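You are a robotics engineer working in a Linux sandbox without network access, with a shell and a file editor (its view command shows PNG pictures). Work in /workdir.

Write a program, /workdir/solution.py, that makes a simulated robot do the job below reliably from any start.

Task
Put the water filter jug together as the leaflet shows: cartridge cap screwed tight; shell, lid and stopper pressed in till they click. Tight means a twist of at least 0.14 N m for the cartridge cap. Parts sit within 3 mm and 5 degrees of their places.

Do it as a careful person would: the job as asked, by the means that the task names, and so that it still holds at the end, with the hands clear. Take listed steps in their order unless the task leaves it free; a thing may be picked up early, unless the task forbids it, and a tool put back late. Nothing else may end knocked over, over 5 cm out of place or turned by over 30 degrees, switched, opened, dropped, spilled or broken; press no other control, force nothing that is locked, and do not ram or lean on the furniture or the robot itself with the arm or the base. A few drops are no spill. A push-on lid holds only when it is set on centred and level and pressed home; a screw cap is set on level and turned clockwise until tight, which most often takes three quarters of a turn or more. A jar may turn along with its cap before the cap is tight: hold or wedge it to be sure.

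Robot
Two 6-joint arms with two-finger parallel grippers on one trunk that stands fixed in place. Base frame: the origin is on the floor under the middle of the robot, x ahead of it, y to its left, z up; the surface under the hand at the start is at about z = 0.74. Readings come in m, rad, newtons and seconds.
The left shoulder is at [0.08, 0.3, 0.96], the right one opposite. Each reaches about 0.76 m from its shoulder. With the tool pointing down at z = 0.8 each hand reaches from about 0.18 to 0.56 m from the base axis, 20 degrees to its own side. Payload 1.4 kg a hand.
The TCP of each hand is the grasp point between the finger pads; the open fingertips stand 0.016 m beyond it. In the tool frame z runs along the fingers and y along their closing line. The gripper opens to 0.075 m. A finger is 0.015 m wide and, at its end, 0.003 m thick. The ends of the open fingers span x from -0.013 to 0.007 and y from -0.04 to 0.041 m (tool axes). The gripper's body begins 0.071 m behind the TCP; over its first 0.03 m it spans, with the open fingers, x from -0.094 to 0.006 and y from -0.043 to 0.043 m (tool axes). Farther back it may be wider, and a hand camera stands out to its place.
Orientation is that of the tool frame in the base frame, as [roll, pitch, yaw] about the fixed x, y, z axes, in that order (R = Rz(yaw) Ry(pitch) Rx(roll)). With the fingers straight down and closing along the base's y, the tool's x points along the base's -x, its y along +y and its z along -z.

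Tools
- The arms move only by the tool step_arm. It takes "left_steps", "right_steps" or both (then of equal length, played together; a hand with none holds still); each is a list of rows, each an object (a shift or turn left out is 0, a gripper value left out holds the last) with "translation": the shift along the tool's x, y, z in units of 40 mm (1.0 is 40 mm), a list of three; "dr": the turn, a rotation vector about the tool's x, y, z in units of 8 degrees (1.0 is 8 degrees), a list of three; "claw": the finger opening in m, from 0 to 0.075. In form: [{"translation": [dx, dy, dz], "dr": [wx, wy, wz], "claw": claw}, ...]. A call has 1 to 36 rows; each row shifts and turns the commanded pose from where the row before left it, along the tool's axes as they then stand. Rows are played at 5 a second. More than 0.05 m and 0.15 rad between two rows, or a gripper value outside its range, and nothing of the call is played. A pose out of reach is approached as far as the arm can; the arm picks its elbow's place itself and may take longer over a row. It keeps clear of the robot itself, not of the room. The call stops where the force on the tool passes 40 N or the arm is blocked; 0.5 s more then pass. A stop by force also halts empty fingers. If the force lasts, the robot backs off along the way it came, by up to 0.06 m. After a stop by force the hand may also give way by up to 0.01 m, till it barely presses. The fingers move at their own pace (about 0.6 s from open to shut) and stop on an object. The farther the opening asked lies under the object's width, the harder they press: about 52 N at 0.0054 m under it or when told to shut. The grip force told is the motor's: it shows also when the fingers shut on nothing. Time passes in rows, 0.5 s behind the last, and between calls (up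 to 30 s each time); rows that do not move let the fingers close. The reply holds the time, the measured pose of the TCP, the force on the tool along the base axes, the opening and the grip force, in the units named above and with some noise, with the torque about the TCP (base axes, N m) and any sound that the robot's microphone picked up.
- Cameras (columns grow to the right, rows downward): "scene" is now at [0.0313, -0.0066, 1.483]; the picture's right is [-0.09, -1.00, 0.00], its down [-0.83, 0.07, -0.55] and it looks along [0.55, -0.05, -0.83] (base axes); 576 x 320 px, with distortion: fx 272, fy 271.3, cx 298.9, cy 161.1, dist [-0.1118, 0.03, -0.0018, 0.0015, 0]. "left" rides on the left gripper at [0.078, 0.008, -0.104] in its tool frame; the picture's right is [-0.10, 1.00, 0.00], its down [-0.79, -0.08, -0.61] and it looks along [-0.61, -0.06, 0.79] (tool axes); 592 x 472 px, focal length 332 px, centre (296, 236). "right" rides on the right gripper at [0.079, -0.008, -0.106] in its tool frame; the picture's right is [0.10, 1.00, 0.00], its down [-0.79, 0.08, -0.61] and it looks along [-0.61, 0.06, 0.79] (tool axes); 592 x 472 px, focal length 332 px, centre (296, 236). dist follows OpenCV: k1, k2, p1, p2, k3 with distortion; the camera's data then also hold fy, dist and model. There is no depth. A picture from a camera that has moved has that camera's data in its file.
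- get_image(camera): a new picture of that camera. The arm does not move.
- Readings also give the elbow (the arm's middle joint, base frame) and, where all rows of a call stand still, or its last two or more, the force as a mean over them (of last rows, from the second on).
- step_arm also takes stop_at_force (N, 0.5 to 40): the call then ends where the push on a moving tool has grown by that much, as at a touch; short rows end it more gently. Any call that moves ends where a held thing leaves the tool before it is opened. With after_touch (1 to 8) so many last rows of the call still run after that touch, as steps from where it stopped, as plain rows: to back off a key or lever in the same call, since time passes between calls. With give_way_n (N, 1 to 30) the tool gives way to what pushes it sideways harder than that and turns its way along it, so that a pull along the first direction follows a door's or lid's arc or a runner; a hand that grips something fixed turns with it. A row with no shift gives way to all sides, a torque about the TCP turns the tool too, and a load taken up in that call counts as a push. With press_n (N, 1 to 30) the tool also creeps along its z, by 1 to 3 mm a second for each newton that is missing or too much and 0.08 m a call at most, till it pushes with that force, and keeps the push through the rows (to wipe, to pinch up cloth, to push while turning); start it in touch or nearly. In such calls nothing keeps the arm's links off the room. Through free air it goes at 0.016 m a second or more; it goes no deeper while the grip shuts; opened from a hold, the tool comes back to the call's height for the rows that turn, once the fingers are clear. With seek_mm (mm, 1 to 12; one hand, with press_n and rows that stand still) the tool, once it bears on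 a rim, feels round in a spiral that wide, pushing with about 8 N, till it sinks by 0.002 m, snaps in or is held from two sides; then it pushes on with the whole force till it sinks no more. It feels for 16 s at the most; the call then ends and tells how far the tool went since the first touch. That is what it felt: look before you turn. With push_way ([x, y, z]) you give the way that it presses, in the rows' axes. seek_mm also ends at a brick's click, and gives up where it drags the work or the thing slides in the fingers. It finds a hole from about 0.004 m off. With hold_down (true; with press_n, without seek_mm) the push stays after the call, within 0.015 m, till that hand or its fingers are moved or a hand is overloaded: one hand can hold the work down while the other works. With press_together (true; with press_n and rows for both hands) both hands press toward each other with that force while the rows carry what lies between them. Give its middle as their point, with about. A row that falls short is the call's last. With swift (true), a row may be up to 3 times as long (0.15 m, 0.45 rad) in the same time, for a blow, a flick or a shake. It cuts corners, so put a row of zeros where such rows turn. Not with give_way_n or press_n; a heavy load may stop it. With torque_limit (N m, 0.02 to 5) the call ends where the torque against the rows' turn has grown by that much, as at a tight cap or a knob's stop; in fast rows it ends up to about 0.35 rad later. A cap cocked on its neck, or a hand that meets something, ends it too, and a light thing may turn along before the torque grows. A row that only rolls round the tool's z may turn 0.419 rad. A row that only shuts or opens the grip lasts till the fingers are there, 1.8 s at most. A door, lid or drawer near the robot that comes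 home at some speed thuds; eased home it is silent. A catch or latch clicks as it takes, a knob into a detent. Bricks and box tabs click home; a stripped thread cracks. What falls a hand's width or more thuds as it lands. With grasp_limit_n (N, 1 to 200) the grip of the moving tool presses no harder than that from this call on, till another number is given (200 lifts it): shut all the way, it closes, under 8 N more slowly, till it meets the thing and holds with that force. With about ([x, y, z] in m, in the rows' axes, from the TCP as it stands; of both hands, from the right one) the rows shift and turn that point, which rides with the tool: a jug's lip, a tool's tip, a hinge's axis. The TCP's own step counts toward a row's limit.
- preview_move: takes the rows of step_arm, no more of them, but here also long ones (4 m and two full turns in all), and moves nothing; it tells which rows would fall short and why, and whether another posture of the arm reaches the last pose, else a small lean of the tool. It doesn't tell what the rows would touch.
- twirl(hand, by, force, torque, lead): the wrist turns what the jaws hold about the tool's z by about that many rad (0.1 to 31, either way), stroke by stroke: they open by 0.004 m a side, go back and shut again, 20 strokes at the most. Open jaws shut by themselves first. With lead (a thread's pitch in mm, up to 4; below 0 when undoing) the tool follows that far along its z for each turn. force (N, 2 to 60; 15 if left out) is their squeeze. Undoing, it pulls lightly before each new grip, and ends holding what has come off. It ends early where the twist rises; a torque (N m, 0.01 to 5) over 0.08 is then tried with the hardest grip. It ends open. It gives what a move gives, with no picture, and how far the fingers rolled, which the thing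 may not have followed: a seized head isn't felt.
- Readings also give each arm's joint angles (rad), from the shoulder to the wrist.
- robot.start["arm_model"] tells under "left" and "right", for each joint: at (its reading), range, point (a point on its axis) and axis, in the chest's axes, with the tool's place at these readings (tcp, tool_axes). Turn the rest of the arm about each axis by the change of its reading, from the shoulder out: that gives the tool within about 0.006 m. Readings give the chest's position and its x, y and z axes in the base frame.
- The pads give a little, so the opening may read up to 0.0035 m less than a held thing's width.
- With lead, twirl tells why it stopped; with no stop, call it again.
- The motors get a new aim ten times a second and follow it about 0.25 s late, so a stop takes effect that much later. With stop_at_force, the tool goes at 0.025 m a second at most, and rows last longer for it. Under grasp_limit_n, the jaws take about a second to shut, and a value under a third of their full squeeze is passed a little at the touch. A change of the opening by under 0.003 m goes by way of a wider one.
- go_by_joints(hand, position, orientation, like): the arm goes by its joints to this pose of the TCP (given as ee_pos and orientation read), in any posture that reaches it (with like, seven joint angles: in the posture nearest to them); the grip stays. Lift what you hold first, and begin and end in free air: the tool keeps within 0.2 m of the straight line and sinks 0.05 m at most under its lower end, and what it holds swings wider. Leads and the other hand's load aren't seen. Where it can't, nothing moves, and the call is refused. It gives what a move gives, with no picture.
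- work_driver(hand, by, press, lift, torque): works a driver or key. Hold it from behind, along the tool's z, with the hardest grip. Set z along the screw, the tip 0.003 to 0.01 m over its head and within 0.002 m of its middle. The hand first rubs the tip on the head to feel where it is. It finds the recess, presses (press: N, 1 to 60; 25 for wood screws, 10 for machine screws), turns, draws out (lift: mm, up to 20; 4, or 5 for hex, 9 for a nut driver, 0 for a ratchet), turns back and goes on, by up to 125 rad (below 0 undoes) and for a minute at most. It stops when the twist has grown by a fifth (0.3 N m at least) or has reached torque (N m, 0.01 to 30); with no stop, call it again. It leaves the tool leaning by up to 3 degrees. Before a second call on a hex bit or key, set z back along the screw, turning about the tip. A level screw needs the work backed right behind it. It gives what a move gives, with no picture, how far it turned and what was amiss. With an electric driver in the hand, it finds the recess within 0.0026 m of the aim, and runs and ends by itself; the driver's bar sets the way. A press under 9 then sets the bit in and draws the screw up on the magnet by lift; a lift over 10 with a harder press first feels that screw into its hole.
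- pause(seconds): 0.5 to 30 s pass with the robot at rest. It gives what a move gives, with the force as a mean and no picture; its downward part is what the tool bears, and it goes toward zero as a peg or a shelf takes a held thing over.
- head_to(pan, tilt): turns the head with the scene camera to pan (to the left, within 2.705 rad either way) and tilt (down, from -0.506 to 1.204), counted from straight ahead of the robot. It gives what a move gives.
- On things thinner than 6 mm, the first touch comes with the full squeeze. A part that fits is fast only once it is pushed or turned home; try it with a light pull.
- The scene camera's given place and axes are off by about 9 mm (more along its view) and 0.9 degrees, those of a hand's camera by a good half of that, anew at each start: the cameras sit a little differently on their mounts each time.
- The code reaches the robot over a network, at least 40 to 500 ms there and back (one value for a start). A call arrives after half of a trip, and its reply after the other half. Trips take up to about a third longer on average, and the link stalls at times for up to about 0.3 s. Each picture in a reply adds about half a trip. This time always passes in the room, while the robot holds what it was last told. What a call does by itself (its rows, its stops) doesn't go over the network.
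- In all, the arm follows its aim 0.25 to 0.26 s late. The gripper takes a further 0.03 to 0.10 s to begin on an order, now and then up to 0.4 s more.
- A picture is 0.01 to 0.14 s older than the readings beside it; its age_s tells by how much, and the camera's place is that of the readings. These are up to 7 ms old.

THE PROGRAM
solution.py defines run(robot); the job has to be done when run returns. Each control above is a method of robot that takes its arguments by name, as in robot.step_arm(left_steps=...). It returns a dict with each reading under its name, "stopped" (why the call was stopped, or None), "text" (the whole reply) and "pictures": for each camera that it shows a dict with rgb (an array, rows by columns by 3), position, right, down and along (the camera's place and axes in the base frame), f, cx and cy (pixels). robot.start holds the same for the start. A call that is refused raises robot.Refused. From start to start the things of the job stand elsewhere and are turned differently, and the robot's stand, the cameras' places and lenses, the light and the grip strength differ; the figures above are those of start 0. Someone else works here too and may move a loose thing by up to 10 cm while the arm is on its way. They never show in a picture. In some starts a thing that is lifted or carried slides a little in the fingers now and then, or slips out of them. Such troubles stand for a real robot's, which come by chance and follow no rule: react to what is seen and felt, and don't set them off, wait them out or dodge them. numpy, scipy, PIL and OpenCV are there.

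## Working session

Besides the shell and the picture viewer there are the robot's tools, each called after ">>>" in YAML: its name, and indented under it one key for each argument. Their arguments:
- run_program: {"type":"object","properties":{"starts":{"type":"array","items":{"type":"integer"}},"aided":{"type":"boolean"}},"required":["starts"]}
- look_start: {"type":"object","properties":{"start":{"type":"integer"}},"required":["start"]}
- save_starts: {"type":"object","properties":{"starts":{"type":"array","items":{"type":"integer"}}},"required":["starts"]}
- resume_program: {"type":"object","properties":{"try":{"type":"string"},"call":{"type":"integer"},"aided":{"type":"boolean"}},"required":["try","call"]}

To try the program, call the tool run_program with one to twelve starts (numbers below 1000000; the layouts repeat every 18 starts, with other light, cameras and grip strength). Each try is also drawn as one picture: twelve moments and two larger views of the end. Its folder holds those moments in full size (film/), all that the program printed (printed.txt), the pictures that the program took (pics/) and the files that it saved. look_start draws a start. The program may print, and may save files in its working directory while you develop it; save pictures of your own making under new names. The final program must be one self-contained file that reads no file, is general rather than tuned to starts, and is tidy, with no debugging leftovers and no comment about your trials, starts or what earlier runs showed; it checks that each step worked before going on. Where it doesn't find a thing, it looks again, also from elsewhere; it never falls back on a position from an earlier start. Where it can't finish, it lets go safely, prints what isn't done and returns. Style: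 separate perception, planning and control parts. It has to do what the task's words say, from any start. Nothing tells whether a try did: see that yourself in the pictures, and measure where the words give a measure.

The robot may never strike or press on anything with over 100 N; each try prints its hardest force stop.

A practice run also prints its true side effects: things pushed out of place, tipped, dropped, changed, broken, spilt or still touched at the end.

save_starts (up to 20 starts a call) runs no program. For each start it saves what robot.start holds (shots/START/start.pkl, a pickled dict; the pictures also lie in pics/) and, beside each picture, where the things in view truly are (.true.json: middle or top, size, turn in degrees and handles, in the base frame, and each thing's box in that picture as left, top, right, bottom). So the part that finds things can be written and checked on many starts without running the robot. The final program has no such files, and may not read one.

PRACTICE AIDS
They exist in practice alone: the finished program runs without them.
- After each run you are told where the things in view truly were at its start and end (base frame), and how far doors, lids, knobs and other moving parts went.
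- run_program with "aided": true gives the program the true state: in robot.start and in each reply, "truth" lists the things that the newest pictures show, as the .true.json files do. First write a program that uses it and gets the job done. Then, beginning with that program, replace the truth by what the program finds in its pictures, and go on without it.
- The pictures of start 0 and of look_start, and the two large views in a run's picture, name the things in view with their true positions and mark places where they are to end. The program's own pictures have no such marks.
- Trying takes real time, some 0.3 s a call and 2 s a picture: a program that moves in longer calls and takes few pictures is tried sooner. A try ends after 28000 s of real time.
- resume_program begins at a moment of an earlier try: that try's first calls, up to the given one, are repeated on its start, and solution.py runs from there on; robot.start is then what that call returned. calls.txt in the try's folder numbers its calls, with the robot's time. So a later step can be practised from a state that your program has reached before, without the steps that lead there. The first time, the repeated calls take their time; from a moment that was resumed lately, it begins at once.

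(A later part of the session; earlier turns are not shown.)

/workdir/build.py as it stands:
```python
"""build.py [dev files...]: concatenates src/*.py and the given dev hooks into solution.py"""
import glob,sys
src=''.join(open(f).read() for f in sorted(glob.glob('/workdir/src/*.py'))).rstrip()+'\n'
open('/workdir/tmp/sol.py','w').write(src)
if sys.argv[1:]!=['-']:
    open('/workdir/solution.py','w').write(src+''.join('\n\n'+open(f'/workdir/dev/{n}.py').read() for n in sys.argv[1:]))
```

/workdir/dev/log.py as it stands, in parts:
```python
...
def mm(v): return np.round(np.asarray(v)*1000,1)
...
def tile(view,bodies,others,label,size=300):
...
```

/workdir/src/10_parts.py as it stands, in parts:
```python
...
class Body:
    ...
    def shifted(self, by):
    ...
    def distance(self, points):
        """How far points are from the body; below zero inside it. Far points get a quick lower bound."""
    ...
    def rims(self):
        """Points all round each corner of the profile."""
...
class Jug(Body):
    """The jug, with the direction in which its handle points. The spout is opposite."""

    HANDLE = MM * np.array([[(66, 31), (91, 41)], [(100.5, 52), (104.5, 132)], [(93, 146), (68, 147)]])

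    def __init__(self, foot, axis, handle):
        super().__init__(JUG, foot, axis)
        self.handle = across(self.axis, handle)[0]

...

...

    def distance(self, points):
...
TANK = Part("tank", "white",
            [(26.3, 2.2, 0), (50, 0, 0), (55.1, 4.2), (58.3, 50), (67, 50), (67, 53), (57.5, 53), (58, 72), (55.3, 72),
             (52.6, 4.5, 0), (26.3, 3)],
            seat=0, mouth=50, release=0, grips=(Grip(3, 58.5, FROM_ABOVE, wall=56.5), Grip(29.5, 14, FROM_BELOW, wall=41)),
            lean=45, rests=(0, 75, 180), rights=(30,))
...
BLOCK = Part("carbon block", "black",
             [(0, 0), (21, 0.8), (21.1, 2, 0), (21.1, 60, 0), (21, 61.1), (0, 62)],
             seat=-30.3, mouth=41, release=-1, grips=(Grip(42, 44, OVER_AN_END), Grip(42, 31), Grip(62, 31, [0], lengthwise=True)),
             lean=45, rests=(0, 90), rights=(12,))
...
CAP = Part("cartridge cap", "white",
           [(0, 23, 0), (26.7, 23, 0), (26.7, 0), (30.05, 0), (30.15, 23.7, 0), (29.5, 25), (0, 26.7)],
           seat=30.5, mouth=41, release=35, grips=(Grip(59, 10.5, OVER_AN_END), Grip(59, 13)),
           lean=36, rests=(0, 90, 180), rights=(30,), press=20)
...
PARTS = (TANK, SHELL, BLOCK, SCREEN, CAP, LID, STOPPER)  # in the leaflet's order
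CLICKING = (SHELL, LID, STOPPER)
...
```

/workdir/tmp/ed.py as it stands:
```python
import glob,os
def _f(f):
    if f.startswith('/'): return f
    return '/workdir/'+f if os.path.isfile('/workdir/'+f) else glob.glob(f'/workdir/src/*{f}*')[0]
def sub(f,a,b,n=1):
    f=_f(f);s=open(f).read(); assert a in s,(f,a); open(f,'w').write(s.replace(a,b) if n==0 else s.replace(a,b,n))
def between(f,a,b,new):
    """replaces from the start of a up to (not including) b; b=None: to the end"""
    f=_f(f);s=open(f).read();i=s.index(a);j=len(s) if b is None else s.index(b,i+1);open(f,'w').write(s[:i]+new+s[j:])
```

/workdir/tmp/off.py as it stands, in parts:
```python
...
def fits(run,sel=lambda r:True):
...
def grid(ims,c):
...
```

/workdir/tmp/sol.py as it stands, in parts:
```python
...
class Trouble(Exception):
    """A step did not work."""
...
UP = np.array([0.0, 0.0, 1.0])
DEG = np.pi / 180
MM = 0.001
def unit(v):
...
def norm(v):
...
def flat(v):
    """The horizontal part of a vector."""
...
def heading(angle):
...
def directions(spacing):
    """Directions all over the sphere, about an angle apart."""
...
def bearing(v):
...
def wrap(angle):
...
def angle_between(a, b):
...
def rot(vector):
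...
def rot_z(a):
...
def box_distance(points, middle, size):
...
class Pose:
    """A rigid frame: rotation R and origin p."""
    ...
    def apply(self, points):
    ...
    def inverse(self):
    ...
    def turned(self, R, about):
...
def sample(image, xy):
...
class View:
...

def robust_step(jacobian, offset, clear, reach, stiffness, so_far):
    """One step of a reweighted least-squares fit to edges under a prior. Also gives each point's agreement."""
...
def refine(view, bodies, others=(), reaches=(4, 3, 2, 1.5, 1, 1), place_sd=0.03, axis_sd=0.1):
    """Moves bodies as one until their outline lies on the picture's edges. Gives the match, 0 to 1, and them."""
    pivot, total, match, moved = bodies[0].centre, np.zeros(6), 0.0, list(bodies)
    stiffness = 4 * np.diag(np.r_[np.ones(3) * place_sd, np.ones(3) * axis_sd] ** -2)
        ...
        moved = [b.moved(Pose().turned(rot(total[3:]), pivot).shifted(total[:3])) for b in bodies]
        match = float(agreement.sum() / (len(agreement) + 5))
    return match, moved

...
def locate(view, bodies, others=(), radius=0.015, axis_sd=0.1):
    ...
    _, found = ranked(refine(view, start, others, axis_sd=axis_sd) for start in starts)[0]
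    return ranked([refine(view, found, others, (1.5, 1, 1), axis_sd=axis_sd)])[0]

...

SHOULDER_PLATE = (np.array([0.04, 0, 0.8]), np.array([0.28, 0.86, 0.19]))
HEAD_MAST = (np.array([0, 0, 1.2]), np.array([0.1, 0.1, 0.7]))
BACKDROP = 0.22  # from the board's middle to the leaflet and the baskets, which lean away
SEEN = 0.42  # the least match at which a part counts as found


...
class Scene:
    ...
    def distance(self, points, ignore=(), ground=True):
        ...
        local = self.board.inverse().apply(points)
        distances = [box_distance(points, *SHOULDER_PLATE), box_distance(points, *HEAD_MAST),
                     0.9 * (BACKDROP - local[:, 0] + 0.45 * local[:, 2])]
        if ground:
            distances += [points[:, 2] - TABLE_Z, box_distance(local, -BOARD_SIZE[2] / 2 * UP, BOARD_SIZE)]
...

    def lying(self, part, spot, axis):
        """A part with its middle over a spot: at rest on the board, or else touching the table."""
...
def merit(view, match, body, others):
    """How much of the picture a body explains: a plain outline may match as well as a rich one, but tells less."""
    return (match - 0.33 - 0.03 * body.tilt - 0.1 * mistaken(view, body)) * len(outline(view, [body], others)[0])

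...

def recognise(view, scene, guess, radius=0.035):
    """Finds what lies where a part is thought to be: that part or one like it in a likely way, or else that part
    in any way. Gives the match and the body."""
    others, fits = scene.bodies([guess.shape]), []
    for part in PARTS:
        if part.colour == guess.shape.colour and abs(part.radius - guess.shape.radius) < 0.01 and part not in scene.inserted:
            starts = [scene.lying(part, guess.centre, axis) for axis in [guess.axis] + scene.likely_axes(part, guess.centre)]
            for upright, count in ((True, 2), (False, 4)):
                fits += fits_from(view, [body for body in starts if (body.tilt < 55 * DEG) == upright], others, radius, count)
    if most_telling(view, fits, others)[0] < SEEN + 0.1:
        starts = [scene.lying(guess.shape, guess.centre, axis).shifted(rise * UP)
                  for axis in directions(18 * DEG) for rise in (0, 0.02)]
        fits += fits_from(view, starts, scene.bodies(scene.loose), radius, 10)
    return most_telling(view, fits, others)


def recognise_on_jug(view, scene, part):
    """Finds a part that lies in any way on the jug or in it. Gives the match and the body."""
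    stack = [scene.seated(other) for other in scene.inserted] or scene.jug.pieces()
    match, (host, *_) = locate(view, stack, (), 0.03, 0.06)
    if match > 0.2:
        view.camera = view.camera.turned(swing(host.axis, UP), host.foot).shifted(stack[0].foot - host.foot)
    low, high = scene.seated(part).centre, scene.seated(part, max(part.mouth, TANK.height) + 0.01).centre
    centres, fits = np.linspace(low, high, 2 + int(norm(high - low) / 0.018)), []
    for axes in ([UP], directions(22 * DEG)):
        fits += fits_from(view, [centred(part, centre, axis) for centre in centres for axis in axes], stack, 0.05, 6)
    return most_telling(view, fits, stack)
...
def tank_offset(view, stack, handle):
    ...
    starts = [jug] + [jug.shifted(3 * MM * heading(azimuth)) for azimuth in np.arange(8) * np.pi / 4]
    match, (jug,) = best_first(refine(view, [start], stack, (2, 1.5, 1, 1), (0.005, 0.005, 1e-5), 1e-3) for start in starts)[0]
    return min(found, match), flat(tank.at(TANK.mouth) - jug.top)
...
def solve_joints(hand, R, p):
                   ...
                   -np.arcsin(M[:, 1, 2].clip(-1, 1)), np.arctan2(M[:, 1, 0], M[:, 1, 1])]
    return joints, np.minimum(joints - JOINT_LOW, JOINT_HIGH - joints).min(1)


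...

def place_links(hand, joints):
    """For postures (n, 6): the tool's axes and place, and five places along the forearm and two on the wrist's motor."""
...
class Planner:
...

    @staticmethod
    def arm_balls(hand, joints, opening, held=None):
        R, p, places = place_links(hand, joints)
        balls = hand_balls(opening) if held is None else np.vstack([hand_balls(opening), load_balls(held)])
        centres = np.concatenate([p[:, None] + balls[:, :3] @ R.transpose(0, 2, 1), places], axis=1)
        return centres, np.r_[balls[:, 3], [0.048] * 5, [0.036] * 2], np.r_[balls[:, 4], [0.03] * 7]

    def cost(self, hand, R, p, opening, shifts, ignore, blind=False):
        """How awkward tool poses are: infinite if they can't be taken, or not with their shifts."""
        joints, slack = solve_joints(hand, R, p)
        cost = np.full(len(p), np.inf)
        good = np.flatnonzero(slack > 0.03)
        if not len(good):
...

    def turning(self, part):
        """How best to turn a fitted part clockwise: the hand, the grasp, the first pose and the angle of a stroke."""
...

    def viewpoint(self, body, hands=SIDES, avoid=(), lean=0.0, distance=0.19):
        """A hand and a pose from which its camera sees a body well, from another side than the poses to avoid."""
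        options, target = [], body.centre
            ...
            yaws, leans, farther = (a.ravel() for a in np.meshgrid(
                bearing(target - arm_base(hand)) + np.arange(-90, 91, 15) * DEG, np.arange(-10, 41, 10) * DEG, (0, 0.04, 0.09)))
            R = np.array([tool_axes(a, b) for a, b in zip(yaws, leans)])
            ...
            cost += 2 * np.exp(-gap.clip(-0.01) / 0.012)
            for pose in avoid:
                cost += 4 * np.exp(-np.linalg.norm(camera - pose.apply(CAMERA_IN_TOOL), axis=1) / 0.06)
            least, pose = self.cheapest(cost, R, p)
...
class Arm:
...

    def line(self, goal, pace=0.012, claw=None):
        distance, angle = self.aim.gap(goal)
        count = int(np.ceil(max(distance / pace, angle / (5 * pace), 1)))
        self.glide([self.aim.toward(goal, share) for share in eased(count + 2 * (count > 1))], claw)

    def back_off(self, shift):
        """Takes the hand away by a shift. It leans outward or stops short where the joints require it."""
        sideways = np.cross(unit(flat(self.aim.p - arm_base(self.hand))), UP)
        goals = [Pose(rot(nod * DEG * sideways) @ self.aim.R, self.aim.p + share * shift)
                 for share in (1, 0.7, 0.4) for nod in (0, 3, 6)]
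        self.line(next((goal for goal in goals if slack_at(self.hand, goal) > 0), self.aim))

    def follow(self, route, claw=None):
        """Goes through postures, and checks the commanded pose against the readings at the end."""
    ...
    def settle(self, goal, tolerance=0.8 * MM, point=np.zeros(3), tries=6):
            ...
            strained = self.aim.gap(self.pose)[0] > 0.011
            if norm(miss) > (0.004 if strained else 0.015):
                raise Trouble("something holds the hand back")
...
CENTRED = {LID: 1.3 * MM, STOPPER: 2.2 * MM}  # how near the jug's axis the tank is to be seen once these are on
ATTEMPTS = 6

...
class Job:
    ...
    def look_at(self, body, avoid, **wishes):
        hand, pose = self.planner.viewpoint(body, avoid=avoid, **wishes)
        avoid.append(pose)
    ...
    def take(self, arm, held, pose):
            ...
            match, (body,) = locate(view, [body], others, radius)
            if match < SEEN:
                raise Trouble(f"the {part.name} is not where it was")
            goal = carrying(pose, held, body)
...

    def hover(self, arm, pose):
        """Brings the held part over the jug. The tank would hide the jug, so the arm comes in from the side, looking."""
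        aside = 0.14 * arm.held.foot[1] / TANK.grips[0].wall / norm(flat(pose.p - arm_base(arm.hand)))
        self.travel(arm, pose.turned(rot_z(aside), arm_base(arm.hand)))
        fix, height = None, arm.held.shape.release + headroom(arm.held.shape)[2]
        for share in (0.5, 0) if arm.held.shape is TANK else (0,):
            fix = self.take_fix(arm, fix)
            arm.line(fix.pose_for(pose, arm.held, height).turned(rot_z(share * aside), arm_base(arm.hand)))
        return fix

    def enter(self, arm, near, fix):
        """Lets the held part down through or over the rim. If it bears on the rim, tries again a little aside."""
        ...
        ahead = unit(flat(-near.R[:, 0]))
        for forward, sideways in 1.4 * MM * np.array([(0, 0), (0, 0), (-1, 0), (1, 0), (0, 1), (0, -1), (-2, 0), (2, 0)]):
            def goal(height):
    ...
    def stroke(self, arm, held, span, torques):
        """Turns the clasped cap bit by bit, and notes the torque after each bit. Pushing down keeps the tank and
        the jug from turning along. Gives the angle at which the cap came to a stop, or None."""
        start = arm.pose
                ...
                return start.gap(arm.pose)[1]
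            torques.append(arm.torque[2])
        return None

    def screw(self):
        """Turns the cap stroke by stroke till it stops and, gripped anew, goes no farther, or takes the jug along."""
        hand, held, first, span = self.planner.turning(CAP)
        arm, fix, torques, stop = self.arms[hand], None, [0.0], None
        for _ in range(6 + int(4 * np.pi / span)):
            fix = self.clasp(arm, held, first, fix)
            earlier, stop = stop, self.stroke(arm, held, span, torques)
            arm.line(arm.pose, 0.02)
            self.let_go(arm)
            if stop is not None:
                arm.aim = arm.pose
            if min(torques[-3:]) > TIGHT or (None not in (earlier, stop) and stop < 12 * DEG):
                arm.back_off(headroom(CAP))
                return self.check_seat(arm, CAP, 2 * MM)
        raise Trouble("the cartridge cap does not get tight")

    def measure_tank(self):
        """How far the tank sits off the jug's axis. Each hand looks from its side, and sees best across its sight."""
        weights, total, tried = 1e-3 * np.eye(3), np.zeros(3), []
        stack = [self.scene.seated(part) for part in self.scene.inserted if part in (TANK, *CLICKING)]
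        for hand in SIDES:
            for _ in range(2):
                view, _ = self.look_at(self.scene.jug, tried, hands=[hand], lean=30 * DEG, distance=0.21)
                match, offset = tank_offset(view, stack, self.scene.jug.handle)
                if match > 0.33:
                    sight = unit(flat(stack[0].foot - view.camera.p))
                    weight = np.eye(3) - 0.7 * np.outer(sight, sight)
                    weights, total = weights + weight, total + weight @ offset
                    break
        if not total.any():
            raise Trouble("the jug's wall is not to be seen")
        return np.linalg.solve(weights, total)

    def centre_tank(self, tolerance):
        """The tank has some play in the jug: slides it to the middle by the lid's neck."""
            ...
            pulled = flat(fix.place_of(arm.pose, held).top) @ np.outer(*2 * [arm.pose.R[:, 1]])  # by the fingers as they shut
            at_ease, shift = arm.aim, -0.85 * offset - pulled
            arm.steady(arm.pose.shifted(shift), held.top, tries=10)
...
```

View /workdir/tmp/v1.png

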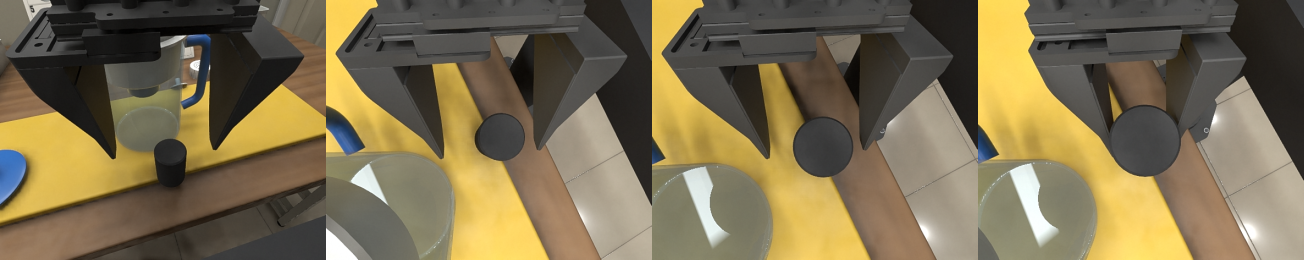

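```bash
cd /workdir/tmp; python - <<'E'
from ed import *
between('30_','SHOULDER_PLATE =','BACKDROP =','''# The robot's shoulder plate, mast and arm pedestals: the middle and the size of each.
TRUNK = (((0.04, 0, 0.827), (0.29, 0.87, 0.06)), ((0, 0, 1.2), (0.1, 0.1, 0.7)),
         ((0.06, 0.3, 0.92), (0.12, 0.12, 0.16)), ((0.06, -0.3, 0.92), (0.12, 0.12, 0.16)))
''')
sub('30_','''        distances = [box_distance(points, *SHOULDER_PLATE), box_distance(points, *HEAD_MAST),
                     0.9 * (BACKDROP - local[:, 0] + 0.45 * local[:, 2])]
''','''        distances = [box_distance(points, *box) for box in TRUNK] + [0.9 * (BACKDROP - local[:, 0] + 0.45 * local[:, 2])]
''')
sub('30_','''SEEN = 0.42  # the least match at which a part counts as found
''','''SEEN, SEEN_AGAIN = 0.42, 0.32  # the least match at which a part counts as found, and as found where it is expected
''')
sub('30_','''    def lying(self, part, spot, axis):''','''    def supports(self, body):
        """Whether a body lies on the table or on something there, as far as a hand can tell."""
        gaps = [other.distance(body.rims()).min() for other in self.bodies([body.shape])]
        return min(body.foot[2] - self.lying(body.shape, body.centre, body.axis).foot[2] - 0.02, *gaps) < 0.015

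    def lying(self, part, spot, axis):''')
between('30_','def recognise(view','def recognise_on_jug','''def recognise(view, scene, guess, radius=0.035):
    """Finds what lies where a part is thought to be: that part or one like it in a likely way, or else that part
    in any way. Gives the match and the body."""
    def best(fits):
        return most_telling(view, [(match, body) for match, body in fits if body and scene.supports(body)], others)

    def in_likely_ways(part):
        starts = [scene.lying(part, guess.centre, axis) for axis in [guess.axis] + scene.likely_axes(part, guess.centre)]
        return [fit for upright, count in ((True, 2), (False, 4))
                for fit in fits_from(view, [b for b in starts if (b.tilt < 55 * DEG) == upright], others, radius, count)]

    wanted, others, eye = guess.shape, scene.bodies([guess.shape]), view.camera.p
    match, body = best(in_likely_ways(wanted))
    rivals = [fit for part in PARTS if part not in (wanted, *scene.inserted) and part.colour == wanted.colour
              and abs(part.radius - wanted.radius) < 0.01 for fit in in_likely_ways(part)]
    if match > SEEN:
        rivals = [(score, rival) for score, rival in rivals
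                  if angle_between(rival.centre - eye, body.centre - eye) < wanted.radius / norm(body.centre - eye)]
    match, body = best([(match, body), *rivals])
    if match > SEEN + 0.1:
        return match, body
    starts = [scene.lying(wanted, guess.centre, axis).shifted(rise * UP) for axis in directions(18 * DEG) for rise in (0, 0.02)]
    return best([(match, body), *fits_from(view, starts, scene.bodies(scene.loose), radius, 10)])


''')
sub('30_','''refine(view, [start], stack, (2, 1.5, 1, 1), (0.005, 0.005, 1e-5), 1e-3) for start in starts)[0]''','''refine(view, [start], stack, (3, 2, 1.5, 1, 1), (0.005, 0.005, 0.003), 0.03) for start in starts)[0]''')
sub('70_','''            if match < SEEN:
                raise Trouble(f"the {part.name} is not where it was")''','''            if match < SEEN_AGAIN:
                raise Trouble(f"the {part.name} is not where it was")''')
sub('70_','''        hand, pose = self.planner.viewpoint(body, avoid=avoid, **wishes)''','''        hand, pose = self.planner.viewpoint(body, avoid=avoid[-3:], **wishes)''')
sub('40_','''    return joints, np.minimum(joints - JOINT_LOW, JOINT_HIGH - joints).min(1)
''','''    unstretched = (UPPER_ARM + FOREARM - 0.004 - np.hypot(out, up)) / 0.15
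    return joints, np.c_[joints - JOINT_LOW, JOINT_HIGH - joints, unstretched].min(1)
''')
sub('40_','''def place_links(hand, joints):''','''def within_reach(hand, pose, point=np.zeros(3)):
    """The pose, made to lean a little about a point of the tool where the joints require it."""
    sideways = np.cross(unit(flat(pose.p - arm_base(hand))), UP)
    poses = (pose.turned(rot(nod * DEG * sideways), pose.apply(point)) for nod in (0, 1.5, -1.5, 3, -3, 4.5, 6))
    return next((other for other in poses if slack_at(hand, other) > 0), pose)


def place_links(hand, joints):''')
sub('60_','''    def line(self, goal, pace=0.012, claw=None):
''','''    def line(self, goal, pace=0.012):
        goal = within_reach(self.hand, goal)
''')
sub('60_','''eased(count + 2 * (count > 1))], claw)''','''eased(count + 2 * (count > 1))])''')
between('60_','    def back_off','    def follow','''    def back_off(self, shift):
        """Takes the hand away by a shift. It stops short where the joints require it."""
        goals = (within_reach(self.hand, self.aim.shifted(share * shift)) for share in (1, 0.7, 0.4))
        self.line(next((goal for goal in goals if slack_at(self.hand, goal) > 0), self.aim))

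''')
sub('60_','''pace=0.012, claw=None):
        self.line(goal, pace, claw)
''','''pace=0.012):
        goal = within_reach(self.hand, goal, point)
        self.line(goal, pace)
''')
sub('60_','(0.004 if strained else 0.015)','(0.006 if strained else 0.015)')
between('70_','    def hover(','    def enter(','''    def hover(self, arm, pose):
        """Brings the held part over the jug, looking at each stage of the way."""
        detours = self.planner.coming_in(arm.hand, arm.held, pose)
        self.travel(arm, detours[0] @ pose)
        fix, height = None, arm.held.shape.release + headroom(arm.held.shape)[2]
        for detour in detours:
            fix = self.take_fix(arm, fix)
            arm.line(detour @ fix.pose_for(pose, arm.held, height))
        return fix

''')
sub('50_','''    def turning(self, part):''','''    @staticmethod
    def coming_in(hand, held, pose):
        """How a pose over the jug is displaced at each stage of the way there. The tank would hide the jug
        from the hand's camera, so it comes in from aside and from behind."""
        if held.shape is not TANK:
            return [Pose()]
        aside = 0.14 * np.sign(held.foot[1]) / norm(flat(pose.p - arm_base(hand)))
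        shifts = np.outer((0.06, 0.04, 0.02, 0), unit(flat(pose.R[:, 0])))
        back = next((shift for shift in shifts if slack_at(hand, pose.shifted(shift)) > 0.05), shifts[-1])
        return [Pose(p=share * back).turned(rot_z(share * aside), arm_base(hand)) for share in (1, 0.6, 0)]

    def turning(self, part):''')
sub('70_','''        for forward, sideways in 1.4 * MM * np.array([(0, 0), (0, 0), (-1, 0), (1, 0), (0, 1), (0, -1), (-2, 0), (2, 0)]):''','''        for forward, sideways in (5 if part is TANK else 1.4) * MM * np.array(FEELING_ROUND):''')
sub('70_','''ATTEMPTS = 6''','''FEELING_ROUND = ((0, 0), (0, 0), (-1, 0), (1, 0), (0, 1), (0, -1), (-2, 0), (2, 0))
ATTEMPTS = 6''')
between('70_','    def screw(','    def centre_tank(','''    def screw(self):
        """Turns the cap stroke by stroke till, gripped anew twice, it hardly goes any farther, or takes the jug along."""
        hand, held, first, span = self.planner.turning(CAP)
        arm, fix, torques, stops = self.arms[hand], None, [0.0], [np.inf]
        for _ in range(6 + int(4 * np.pi / span)):
            fix = self.clasp(arm, held, first, fix)
            stops.append(self.stroke(arm, held, span, torques))
            arm.line(arm.pose, 0.02)
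            self.let_go(arm)
            if np.isfinite(stops[-1]):
                arm.aim = arm.pose
            if min(torques[-3:]) > TIGHT or max(stops[-2:]) < 14 * DEG:
                arm.back_off(headroom(CAP))
                return self.check_seat(arm, CAP, 2 * MM)
        raise Trouble("the cartridge cap does not get tight")

    def measure_tank(self):
        """How far the tank sits off the jug's axis, from two sides. Each look tells that across its sight."""
        stack = [self.scene.seated(part) for part in self.scene.inserted if part in (TANK, *CLICKING)]
        facings, tried, normals, offsets = bearing(self.scene.jug.handle) + Jug.CLEAR_SIGHTS, [], [], []
        for _ in range(5):
            view, _ = self.look_at(self.scene.jug, tried, lean=30 * DEG, distance=0.24, facings=facings)
            match, offset = tank_offset(view, stack, self.scene.jug.handle)
            sight = bearing(stack[0].foot - view.camera.p)
            if match > 0.33:
                normals.append(heading(sight + np.pi / 2))
                offsets.append(offset @ normals[-1])
                facings = facings[np.abs(np.sin(facings - sight)) > 0.8]
            if len(offsets) == 2:
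                return np.linalg.lstsq(normals, offsets, rcond=0.3)[0]
        raise Trouble("the jug's wall is not to be seen")

''')
sub('70_','''Gives the angle at which the cap came to a stop, or None."""''','''Gives the angle at which the cap came to a stop; infinite if it didn't."""''')
sub('70_','''            torques.append(arm.torque[2])
        return None''','''            torques.append(arm.torque[2])
        return np.inf''')
sub('70_','''-0.85 * offset - pulled''','''-offset - 0.4 * MM * unit(offset) - pulled''')
sub('10_','''[(93, 146), (68, 147)]])
''','''[(93, 146), (68, 147)]])
    # The angles from the handle's direction at which a sight finds both flanks free of the handle and the spout.
    CLEAR_SIGHTS = DEG * np.array([-135, -120, -28, -14, 0, 14, 28, 120, 135, 180])
''')
sub('50_','''lean=0.0, distance=0.19):
        """A hand and a pose from which its camera sees a body well, from another side than the poses to avoid."""''','''lean=0.0, distance=0.19, facings=()):
        """A hand and a pose from which its camera sees a body well, from another side than the poses to avoid
        and, if bearings to face are given, along one of these."""''')
sub('50_','np.arange(-90, 91, 15) * DEG, np.arange(-10, 41, 10)','np.arange(-90, 91, 10) * DEG, np.arange(-10, 41, 10)')
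sub('50_','''            for pose in avoid:
''','''            cost += np.min([25 * np.abs(wrap(yaws - facing)) for facing in facings] or [0], axis=0)
            for pose in avoid:
''')
E
cd ..; python build.py truthscene log; cd tmp; cat > b8.py <<'E'
from off import *
for v,r in fits('016_start58',lambda r:r['pic']==279 and r['label']=='take_fix'):
    b=r['start'];sight=b[0].centre-v.camera.p
    for depth in np.linspace(-.02,.02,7):
        for s,m in slide(v,[x.shifted(unit(sight)*depth) for x in b],r['others'],v.f*.025/norm(sight))[:2]:
            print(f'{depth:.3f} {s:.2f}',mm(m[0].centre-b[0].centre),*[f'{a:.2f} {mm(f[0].centre-b[0].centre)} {f[0].tilt/DEG:.1f}' for re in ((4,3,2,1.5,1,1),(9,6,4,3,2,1.5,1)) for a,f in [refine(v,m,r['others'],re,axis_sd=.06)]])
E
python b8.py
```

```text
-0.020 0.23 [-5.6 -8.2 23.8] 0.21 [-5.3 -7.8 23.5] 1.1 0.23 [-4.5 -4.1 21.9] 0.5
-0.020 0.22 [-3.5 -8.1 27.2] 0.21 [-2.9 -6.5 26. ] 3.8 0.23 [-1.2  2.1 21.8] 5.1
-0.013 0.26 [-6.2 -2.1 19.2] 0.24 [-4.7  1.4 17.4] 1.9 0.32 [-2.6  6.7 16.1] 2.5
-0.013 0.25 [-3.  -2.2 23.6] 0.22 [-3.5 -0.8 20.4] 2.0 0.41 [-2. 12. 13.] 3.7
-0.007 0.32 [-11.5  11.9  23.3] 0.06 [-11.3  11.9  23.4] 0.5 0.07 [-12.3  10.   22. ] 2.7
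-0.007 0.30 [-8.1 10.  24.4] 0.07 [-8.2 11.1 22. ] 0.9 0.21 [-3.1 14.6 10.1] 1.3
0.000 0.44 [-7.  14.3 18.3] 0.07 [-6.3 14.6 18. ] 0.9 0.78 [-2.8 14.6  9.9] 3.5
0.000 0.36 [-3.4 10.3 15.7] 0.27 [-2.2 11.6 13.4] 1.5 0.78 [-2.8 14.6  9.9] 3.5
0.007 0.68 [-3.6 16.4 11.3] 0.26 [-2.5 16.4  9.9] 1.9 0.78 [-2.8 14.6  9.9] 3.5
0.007 0.20 [-0.9  6.2 -5. ] 0.09 [-1.8  5.5 -4. ] 1.4 0.09 [-0.5  7.3 -4.5] 2.5
0.013 0.48 [-4.2 22.1  5.9] 0.17 [-2.1 20.9  8.6] 3.9 0.21 [-2.2 17.2 10.4] 3.1
0.013 0.47 [ 1.4 18.7  7.1] 0.23 [-1.8 15.8 10. ] 2.8 0.78 [-2.8 14.6  9.9] 3.5
0.020 0.44 [ 5.4 21.3  1.9] 0.14 [ 4.7 19.8  3.6] 1.9 0.35 [-2.7 14.7  9.9] 2.4
0.020 0.43 [-5.  28.   0.4] 0.19 [-1.8 27.5  4.3] 5.5 0.19 [-1.8 27.7  4.2] 5.7
```

```bash
cd /workdir/tmp; python - <<'E'
from ed import *
sub('20_','''    return ranked([refine(view, found, others, (1.5, 1, 1), axis_sd=axis_sd)])[0]''','''    return ranked(refine(view, found, others, (*wider, 1.5, 1, 1), axis_sd=axis_sd) for wider in ((), (9, 6, 4, 3, 2)))[0]''')
E
cd ..; python build.py truthscene log; cd tmp; cat > b9.py <<'E'
from off import *
n=0
for run in sorted(os.listdir('../runs')):
    if run[:3]!='016': continue
    for v,r in fits(run,lambda r:r['label'] in('take_fix','take','register') and r['match']<.66):
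        m,f=locate(v,r['start'],r['others'],.025,.06 if r['label']!='take' else .1);n+=1
        d=f[0].centre-r['found'][0].centre
        if norm(d)>.0025: print(run[-2:],r['pic'],r['label'],r['name'],f"{r['match']:.2f}->{m:.2f}",mm(d))
print(n)
E
export OMP_NUM_THREADS=1; python b9.py & (cat a6.py | head -30; python a6.py 0 | tail -15); wait
```

```text
from st import *
out=[];mt=sol.most_telling;L={}
def spy(view,fs,others):
    L['f']=[(m,b.shape.name,b.foot,b.axis,len(outline(view,[b],others)[0])) for m,b in fs];return mt(view,fs,others)
sol.most_telling=spy
runs=[r for r in sorted(os.listdir('../runs')) if r[:3]=='013'][int(sys.argv[1])::2]
for run in runs:
    for v,r in fits(run,lambda r:r['label']=='examine'):
        s,st=state(run,r['pic']);s.loose={b.shape:b for b in r['others'] if b.shape in PARTS and b.shape not in s.inserted};t0=time.time()
        m,b=recognise(v,s,r['start'][0]);o=r['found'][0]
        out.append((run,r['pic'],L['f']))
        same=lambda a,c:a.shape is c.shape and (angle_between(a.axis,c.axis)<.2 or (a.shape is BLOCK and angle_between(a.axis,-c.axis)<.2))
        sc=sorted(((f[0]-.25-.03*Body(SH[f[1]],f[2],f[3]).tilt)*f[4],i) for i,f in enumerate(L['f']))[::-1]
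        rival=next(((x,L['f'][i]) for x,i in sc if not same(Body(SH[L['f'][i][1]],*L['f'][i][2:4]),b)),None)
        ratio=rival[0]/sc[0][0] if rival else 0
        if not same(o,b) or ratio>.8: print(run[-2:],r['pic'],f'{o.shape.name[-6:]} {o.tilt/DEG:.0f} {r["match"]:.2f} -> {b.shape.name[-6:]} {b.tilt/DEG:.0f} {m:.2f} rival {rival[1][1][-6:]} {np.arccos(rival[1][3][2])/DEG:.0f} {rival[1][0]:.2f} ratio {ratio:.2f} {time.time()-t0:.0f}s',flush=True)
pickle.dump(out,open(f'rec{sys.argv[1]}.pkl','wb'));print(len(out))
40 197 screen 129 0.84 -> topper 3 0.70 rival screen 129 0.84 ratio 0.69 3s
40 221 screen 128 0.84 -> topper 3 0.70 rival screen 128 0.84 ratio 0.70 3s
40 232 screen 129 0.84 -> topper 2 0.69 rival screen 129 0.84 ratio 0.71 3s
40 243 screen 130 0.84 -> topper 2 0.70 rival screen 130 0.84 ratio 0.69 3s
40 254 screen 127 0.83 -> topper 1 0.69 rival screen 127 0.83 ratio 0.69 3s
40 267 screen 128 0.84 -> topper 2 0.68 rival screen 128 0.84 ratio 0.73 3s
43 305 screen 47 0.53 -> screen 47 0.54 rival topper 48 0.47 ratio 1.00 2s
45 317 screen 131 0.86 -> screen 1 0.76 rival topper 3 0.55 ratio 0.64 3s
45 330 screen 129 0.86 -> screen 1 0.76 rival topper 3 0.55 ratio 0.64 3s
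50 236 screen 108 0.66 -> screen 28 0.60 rival topper 24 0.48 ratio 0.77 2s
56
55 16 register jug 0.46->0.61 [-2.8  3.2 -0.3]
55 36 take_fix jug 0.63->0.63 [ 2.7 -1.7 -2. ]
55 200 take screen 0.48->0.47 [-8.4 -6.8  8.2]
60 38 take_fix jug 0.52->0.50 [-2.5  0.7  2.3]
61 16 register jug 0.55->0.59 [-1.6  1.7  1.2]
61 45 take_fix jug 0.64->0.65 [ 2.1 -5.8 -5.2]
62 38 take_fix jug 0.59->0.59 [-4.9  2.3  3.1]
63 484 take_fix tank 0.38->0.38 [ 0.2 -0.   2.5]
63 489 take_fix tank 0.35->0.54 [ 0.3  0.8 -3.2]
65 43 take_fix jug 0.00->0.58 [ 0.4  1.3 -3.5]
71 39 take_fix jug 0.49->0.48 [ 2.9  2.7 -3.7]
71 180 take_fix jug 0.00->0.29 [-3.2 18.5 14.6]
71 236 take_fix jug 0.56->0.56 [ 3.6 -2.4 -1.1]
199
```

```bash
cd /workdir/tmp; cat > b10.py <<'E'
from st import *
runs=[r for r in sorted(os.listdir('../runs')) if r[:3]==sys.argv[2]][int(sys.argv[1])::2];n=0
for run in runs:
    for v,r in fits(run,lambda r:r['label']=='examine'):
        s,st=state(run,r['pic']);s.loose={b.shape:b for b in r['others'] if b.shape in PARTS and b.shape not in s.inserted};t0=time.time();n+=1
        m,b=recognise(v,s,r['start'][0]);o=r['found'][0]
        same=lambda a,c:a.shape is c.shape and (angle_between(a.axis,c.axis)<.2 or (a.shape is BLOCK and angle_between(a.axis,-c.axis)<.2))
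        if not b or not same(o,b) or b.shape is not r['start'][0].shape or m<.5: print(run[-2:],r['pic'],r['start'][0].shape.name,f'| {o.shape.name[-6:]} {o.tilt/DEG:.0f} {r["match"]:.2f} ->',b and f'{b.shape.name[-6:]} {b.tilt/DEG:.0f} {m:.2f} {mm(b.centre)}',flush=True)
print(n)
E
export OMP_NUM_THREADS=1; python b10.py 0 016 & python b10.py 1 016; wait
```

```text
56 200 screen | topper 1 0.81 -> topper 1 0.81 [538.6 499.6 754.9]
58 199 screen | topper 3 0.73 -> topper 3 0.73 [443.3 464.6 753.6]
60 254 screen | topper 2 0.72 -> topper 2 0.72 [599.7 463.6 771.4]
61 239 screen | screen 48 0.48 -> screen 48 0.48 [ 607.  -218.2  759.8]
62 257 cartridge cap | topper 52 0.31 -> topper 52 0.32 [ 585.3 -280.9  742.7]
61 252 screen | topper 46 0.51 -> topper 46 0.51 [ 605.8 -217.2  754.1]
61 257 screen | screen 110 0.42 -> ge cap 29 0.76 [717.4 -69.5 765.8]
61 259 screen | screen 37 0.24 -> ge cap 74 0.60 [723.9 -14.8 743.2]
62 259 cartridge cap | ge cap 123 0.35 -> ge cap 123 0.35 [ 566.4 -317.   768.7]
61 268 screen | screen 76 0.32 -> screen 76 0.32 [731.1  21.6 791.6]
61 271 screen | ge cap 104 0.40 -> ge cap 105 0.42 [688.   39.8 797.4]
61 288 screen | screen 70 0.49 -> screen 117 0.36 [712.1 -31.1 761. ]
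61 299 screen | screen 97 0.40 -> screen 97 0.40 [719.6 -52.8 772.3]
61 301 screen | screen 113 0.34 -> screen 113 0.34 [718.7 -39.4 762.8]
61 319 screen | screen 46 0.49 -> screen 46 0.49 [ 606.8 -216.9  762.9]
71 547 screen | topper 3 0.76 -> topper 3 0.76 [585.5 350.4 757.6]
54
68 253 screen | ge cap 41 0.78 -> screen 27 0.62 [ 206.  -134.2  763.9]
68 259 screen | ge cap 25 0.77 -> ge cap 25 0.77 [ 465.  -173.6  766.5]
68 276 screen | ge cap 25 0.81 -> ge cap 25 0.82 [ 464.9 -172.6  764.4]
64
```

```bash
cd /workdir/tmp; cat > b11.py <<'E'
from st import *
def so(view,body):
    middle, hull = view.project(body.centre), cv2.convexHull(view.project(body.rims()).astype(np.float32))[:, 0]
    inner, outer = (sample(view.smooth, (middle + share * (hull - middle))[None])[0] + 10 for share in (0.8, 1.3))
    change = np.log(outer / np.median(inner, axis=0));c=np.abs(change[:,2]-change[:,0])
    return np.percentile(c,70)
R={};ims=[]
for run in sorted(os.listdir('../runs')):
  if run[:3] in('013','016'):
    for v,r in fits(run,lambda r:r['label']=='examine'):
        b=r['found'][0];m=r['match']
        if run[-2:]=='61' and 255<r['pic']<303:
            s,st=state(run,r['pic']);m,b=recognise(v,s,r['start'][0]);print('false',r['pic'],b.shape.name,round(so(v,b),2));ims.append(tile(v,[b],[],f"{r['pic']} {m:.2f}",size=200))
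        elif m>SEEN: R.setdefault(b.shape.name,[]).append((round(float(so(v,b)),2),run[-2:],r['pic']))
for k,x in R.items(): print(k,sorted(x)[:4])
cv2.imwrite('v1.png',grid(ims[:6],6))
E
OMP_NUM_THREADS=1 python b11.py
```

```text
false 257 cartridge cap 0.38
false 259 cartridge cap 0.08
false 268 screen 0.7
false 271 cartridge cap 0.47
false 288 screen 0.04
false 299 screen 0.06
false 301 screen 0.03
tank [(0.43, '65', 24), (0.44, '44', 24), (0.44, '47', 24), (0.47, '68', 24)]
cartridge shell [(0.76, '47', 76), (0.77, '43', 101), (0.78, '63', 72), (0.85, '65', 71)]
carbon block [(0.28, '71', 472), (0.37, '38', 177), (0.37, '50', 160), (0.37, '65', 156)]
screen [(0.38, '43', 338), (0.38, '44', 222), (0.39, '45', 317), (0.39, '45', 330)]
cartridge cap [(0.31, '68', 253), (0.45, '37', 276), (0.45, '56', 249), (0.47, '38', 302)]
lid [(1.2, '68', 531), (1.23, '68', 560), (1.25, '50', 531), (1.29, '65', 442)]
stopper [(0.4, '51', 200), (0.41, '51', 519), (0.41, '55', 698), (0.41, '61', 252)]
```

View /workdir/tmp/v1.png

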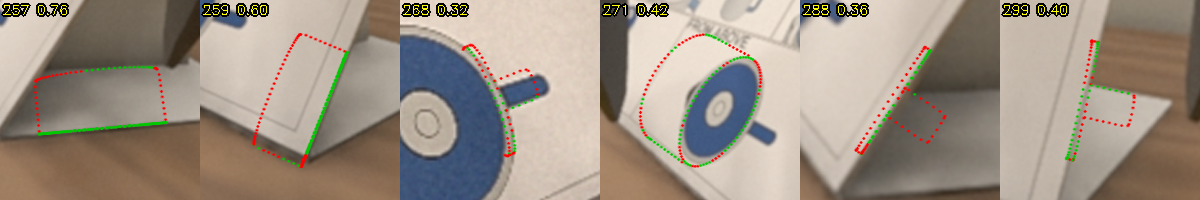

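```bash
cd /workdir/tmp; python - <<'E'
from ed import *
sub('20_','''def robust_step(''','''def shares(pixels):
    """Weights by which outline points that fall on the same spot count as one."""
    _, spot, crowd = np.unique(pixels // 2.5 @ [1, 10000], return_inverse=True, return_counts=True)
    return 1 / crowd[spot]


def robust_step(''')
sub('20_','''        match = float(agreement.sum() / (len(agreement) + 5))
    return match, moved''','''    weights = shares(view.project(points))
    return float(agreement @ weights / (weights.sum() + 5)), moved''')
sub('20_','''    pivot, total, match, moved = bodies[0].centre, np.zeros(6), 0.0, list(bodies)''','''    pivot, total, moved = bodies[0].centre, np.zeros(6), list(bodies)''')
sub('30_','''* len(outline(view, [body], others)[0])''','''* size''')
sub('30_','''    return (match - 0.33''','''    size = shares(view.project(outline(view, [body], others)[0])).sum()
    return (match - 0.33''')
sub('30_','''        rivals = [(score, rival) for score, rival in rivals
                  if angle_between''','''        rivals = [(score, rival) for score, rival in rivals if score > SEEN + 0.15
                  and angle_between''')
E
cd ..; python build.py truthscene log; cd tmp; cat > b12.py <<'E'
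from off import *
R={}
for run in sorted(os.listdir('../runs')):
    if run[:3] not in('016',): continue
    for v,r in fits(run,lambda r:r['label'] in('take_fix','take','register','examine','check_held') and r['match']>.33):
        m,f=refine(v,r['found'],r['others'],(1,));R.setdefault((r['label'],r['name']),[]).append((r['match'],m))
for k,x in sorted(R.items()): x=np.array(x)*100;print(*k,len(x),'old',np.percentile(x[:,0],[0,10,50]).round(),'new',np.percentile(x[:,1],[0,10,50]).round())
E
export OMP_NUM_THREADS=1; python b12.py & python b10.py 0 016; wait
```

```text
58 199 screen | topper 3 0.73 -> topper 3 0.74 [443.3 464.6 753.6]
check_held carbon block 44 old [60. 62. 81.] new [61. 63. 81.]
check_held cartridge cap 45 old [34. 55. 69.] new [35. 56. 69.]
check_held cartridge shell 51 old [47. 53. 60.] new [46. 52. 60.]
check_held lid 30 old [57. 60. 69.] new [56. 60. 69.]
check_held screen 35 old [49. 58. 74.] new [45. 60. 72.]
check_held stopper 27 old [58. 61. 66.] new [56. 60. 67.]
check_held tank 54 old [47. 67. 73.] new [49. 68. 73.]
examine carbon block 17 old [57. 64. 88.] new [60. 69. 87.]
examine cartridge cap 18 old [35. 56. 76.] new [41. 54. 75.]
examine cartridge shell 19 old [55. 59. 69.] new [56. 61. 73.]
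examine lid 10 old [70. 70. 74.] new [70. 71. 74.]
examine screen 26 old [34. 45. 62.] new [24. 43. 62.]
examine stopper 14 old [51. 67. 73.] new [47. 67. 73.]
examine tank 11 old [76. 79. 82.] new [75. 78. 82.]
register jug 20 old [46. 58. 66.] new [45. 58. 68.]
take carbon block 34 old [53. 71. 84.] new [58. 72. 84.]
take cartridge cap 26 old [62. 65. 74.] new [62. 64. 74.]
take cartridge shell 38 old [48. 57. 64.] new [47. 57. 64.]
take lid 20 old [65. 68. 74.] new [65. 68. 74.]
take screen 34 old [37. 43. 69.] new [41. 47. 68.]
take stopper 18 old [73. 75. 79.] new [72. 75. 79.]
take tank 22 old [69. 76. 80.] new [69. 76. 80.]
take_fix jug 24 old [48. 49. 61.] new [44. 51. 59.]
take_fix tank 349 old [35. 57. 75.] new [33. 56. 75.]
61 252 screen | topper 46 0.51 -> screen 44 0.62 [ 609.3 -220.4  758. ]
61 257 screen | screen 110 0.42 -> ge cap 29 0.54 [717.4 -69.5 765.8]
61 259 screen | screen 37 0.24 -> ge cap 74 0.42 [723.9 -14.8 743.2]
61 268 screen | screen 76 0.32 -> screen 76 0.36 [731.1  21.6 791.6]
61 271 screen | ge cap 104 0.40 -> ge cap 105 0.42 [688.   39.8 797.4]
61 288 screen | screen 70 0.49 -> screen 50 0.27 [670.6 -10.5 777.5]
61 299 screen | screen 97 0.40 -> screen 97 0.40 [719.6 -52.8 772.3]
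61 301 screen | screen 113 0.34 -> screen 33 0.26 [689.9  -5.5 752.8]
68 253 screen | ge cap 41 0.78 -> screen 27 0.62 [ 206.  -134.2  763.9]
68 259 screen | ge cap 25 0.77 -> ge cap 25 0.78 [ 465.  -173.5  766.5]
68 276 screen | ge cap 25 0.81 -> ge cap 25 0.82 [ 464.9 -172.6  764.4]
64
```

```bash
cd /workdir/tmp; python - <<'E'
from ed import *
sub('30_','''for fit in in_likely_ways(part)]
    if match > SEEN:
        rivals = [(score, rival) for score, rival in rivals if score > SEEN + 0.15
                  and angle_between''','''for fit in in_likely_ways(part) if fit[0] > SEEN + 0.15]
    if match > SEEN:
        rivals = [(score, rival) for score, rival in rivals
                  if angle_between''')
sub('30_','''        return most_telling(view, [(match, body) for match, body in fits if body and scene.supports(body)], others)''','''        fits = [(match, body) for match, body in fits if body and scene.may_hold(body.shape, body.centre) and scene.supports(body)]
        return most_telling(view, fits, others)''')
E
cd ..; python build.py truthscene log; cd tmp; export OMP_NUM_THREADS=1; (python mock.py 0 1 2 3 4 5 6 7 8 > m1.txt 2>&1 & python mock.py 9 10 11 12 13 14 15 16 17 > m2.txt 2>&1; wait); cat m1.txt m2.txt; grep -c TROUBLE /tmp/mock*/log.txt | grep -v ':0'
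```

```text
0: calls 561 sim 884 wall 12 cpu 12
1: calls 594 sim 932 wall 51 cpu 45
2: calls 594 sim 950 wall 19 cpu 19
3: calls 526 sim 808 wall 7 cpu 7
4: calls 595 sim 934 wall 17 cpu 17
5: calls 561 sim 879 wall 11 cpu 11
6: calls 624 sim 977 wall 21 cpu 21
7: calls 591 sim 930 wall 34 cpu 34
8: calls 599 sim 924 wall 36 cpu 36
9: calls 593 sim 928 wall 49 cpu 46
10: calls 530 sim 837 wall 8 cpu 7
11: calls 557 sim 848 wall 14 cpu 13
12: calls 566 sim 870 wall 7 cpu 7
13: calls 530 sim 835 wall 7 cpu 7
14: calls 595 sim 928 wall 14 cpu 14
15: calls 561 sim 874 wall 11 cpu 11
16: calls 563 sim 886 wall 12 cpu 12
17: calls 593 sim 933 wall 21 cpu 21
/tmp/mock12/log.txt:1
/tmp/mock8/log.txt:1
```

```bash
cd /workdir/tmp; python - <<'E'
from ed import *
sub('30_','''        fits = [(match, body) for match, body in fits if body and scene.may_hold(body.shape, body.centre) and scene.supports(body)]
        return most_telling(view, fits, others)''','''        return most_telling(view, [(match, body) for match, body in fits if body and scene.supports(body)], others)''')
between('30_','    def supports(','    def lying(','''    def supports(self, body):
        """Whether a body lies on the table or on something there, short of the backdrop, as far as a hand can tell."""
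        gaps = [other.distance(body.rims()).min() for other in self.bodies([body.shape])]
        height = body.foot[2] - self.lying(body.shape, body.centre, body.axis).foot[2]
        return (height < 0.035 or min(gaps) < 0.015) and self.board.inverse().apply(body.centre)[0] < BACKDROP

''')
E
grep -B6 TROUBLE /tmp/mock{8,12}/log.txt | cut -c1-150
```

```text
/tmp/mock8/log.txt-[453 t689] TEXT heard: snap
/tmp/mock8/log.txt-[454 t691] TEXT heard: snap
/tmp/mock8/log.txt-[454 t691]   twist 28:0 23:0 21:0
/tmp/mock8/log.txt-[455 t692] TEXT heard: snap
/tmp/mock8/log.txt-[456 t693] TEXT heard: snap
/tmp/mock8/log.txt-[457 t694] TEXT heard: snap
/tmp/mock8/log.txt:[457 t694] TROUBLE in screw : the cartridge cap does not get tight
--
/tmp/mock12/log.txt-[420 t633] TEXT heard: snap
/tmp/mock12/log.txt-[421 t635] TEXT heard: snap
/tmp/mock12/log.txt-[421 t635]   twist 28:0 23:0 21:0
/tmp/mock12/log.txt-[422 t636] TEXT heard: snap
/tmp/mock12/log.txt-[423 t637] TEXT heard: snap
/tmp/mock12/log.txt-[424 t638] TEXT heard: snap
/tmp/mock12/log.txt:[424 t638] TROUBLE in screw : the cartridge cap does not get tight
```

```bash
cd /workdir; python build.py truthscene log
```

```text
(no output)
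```

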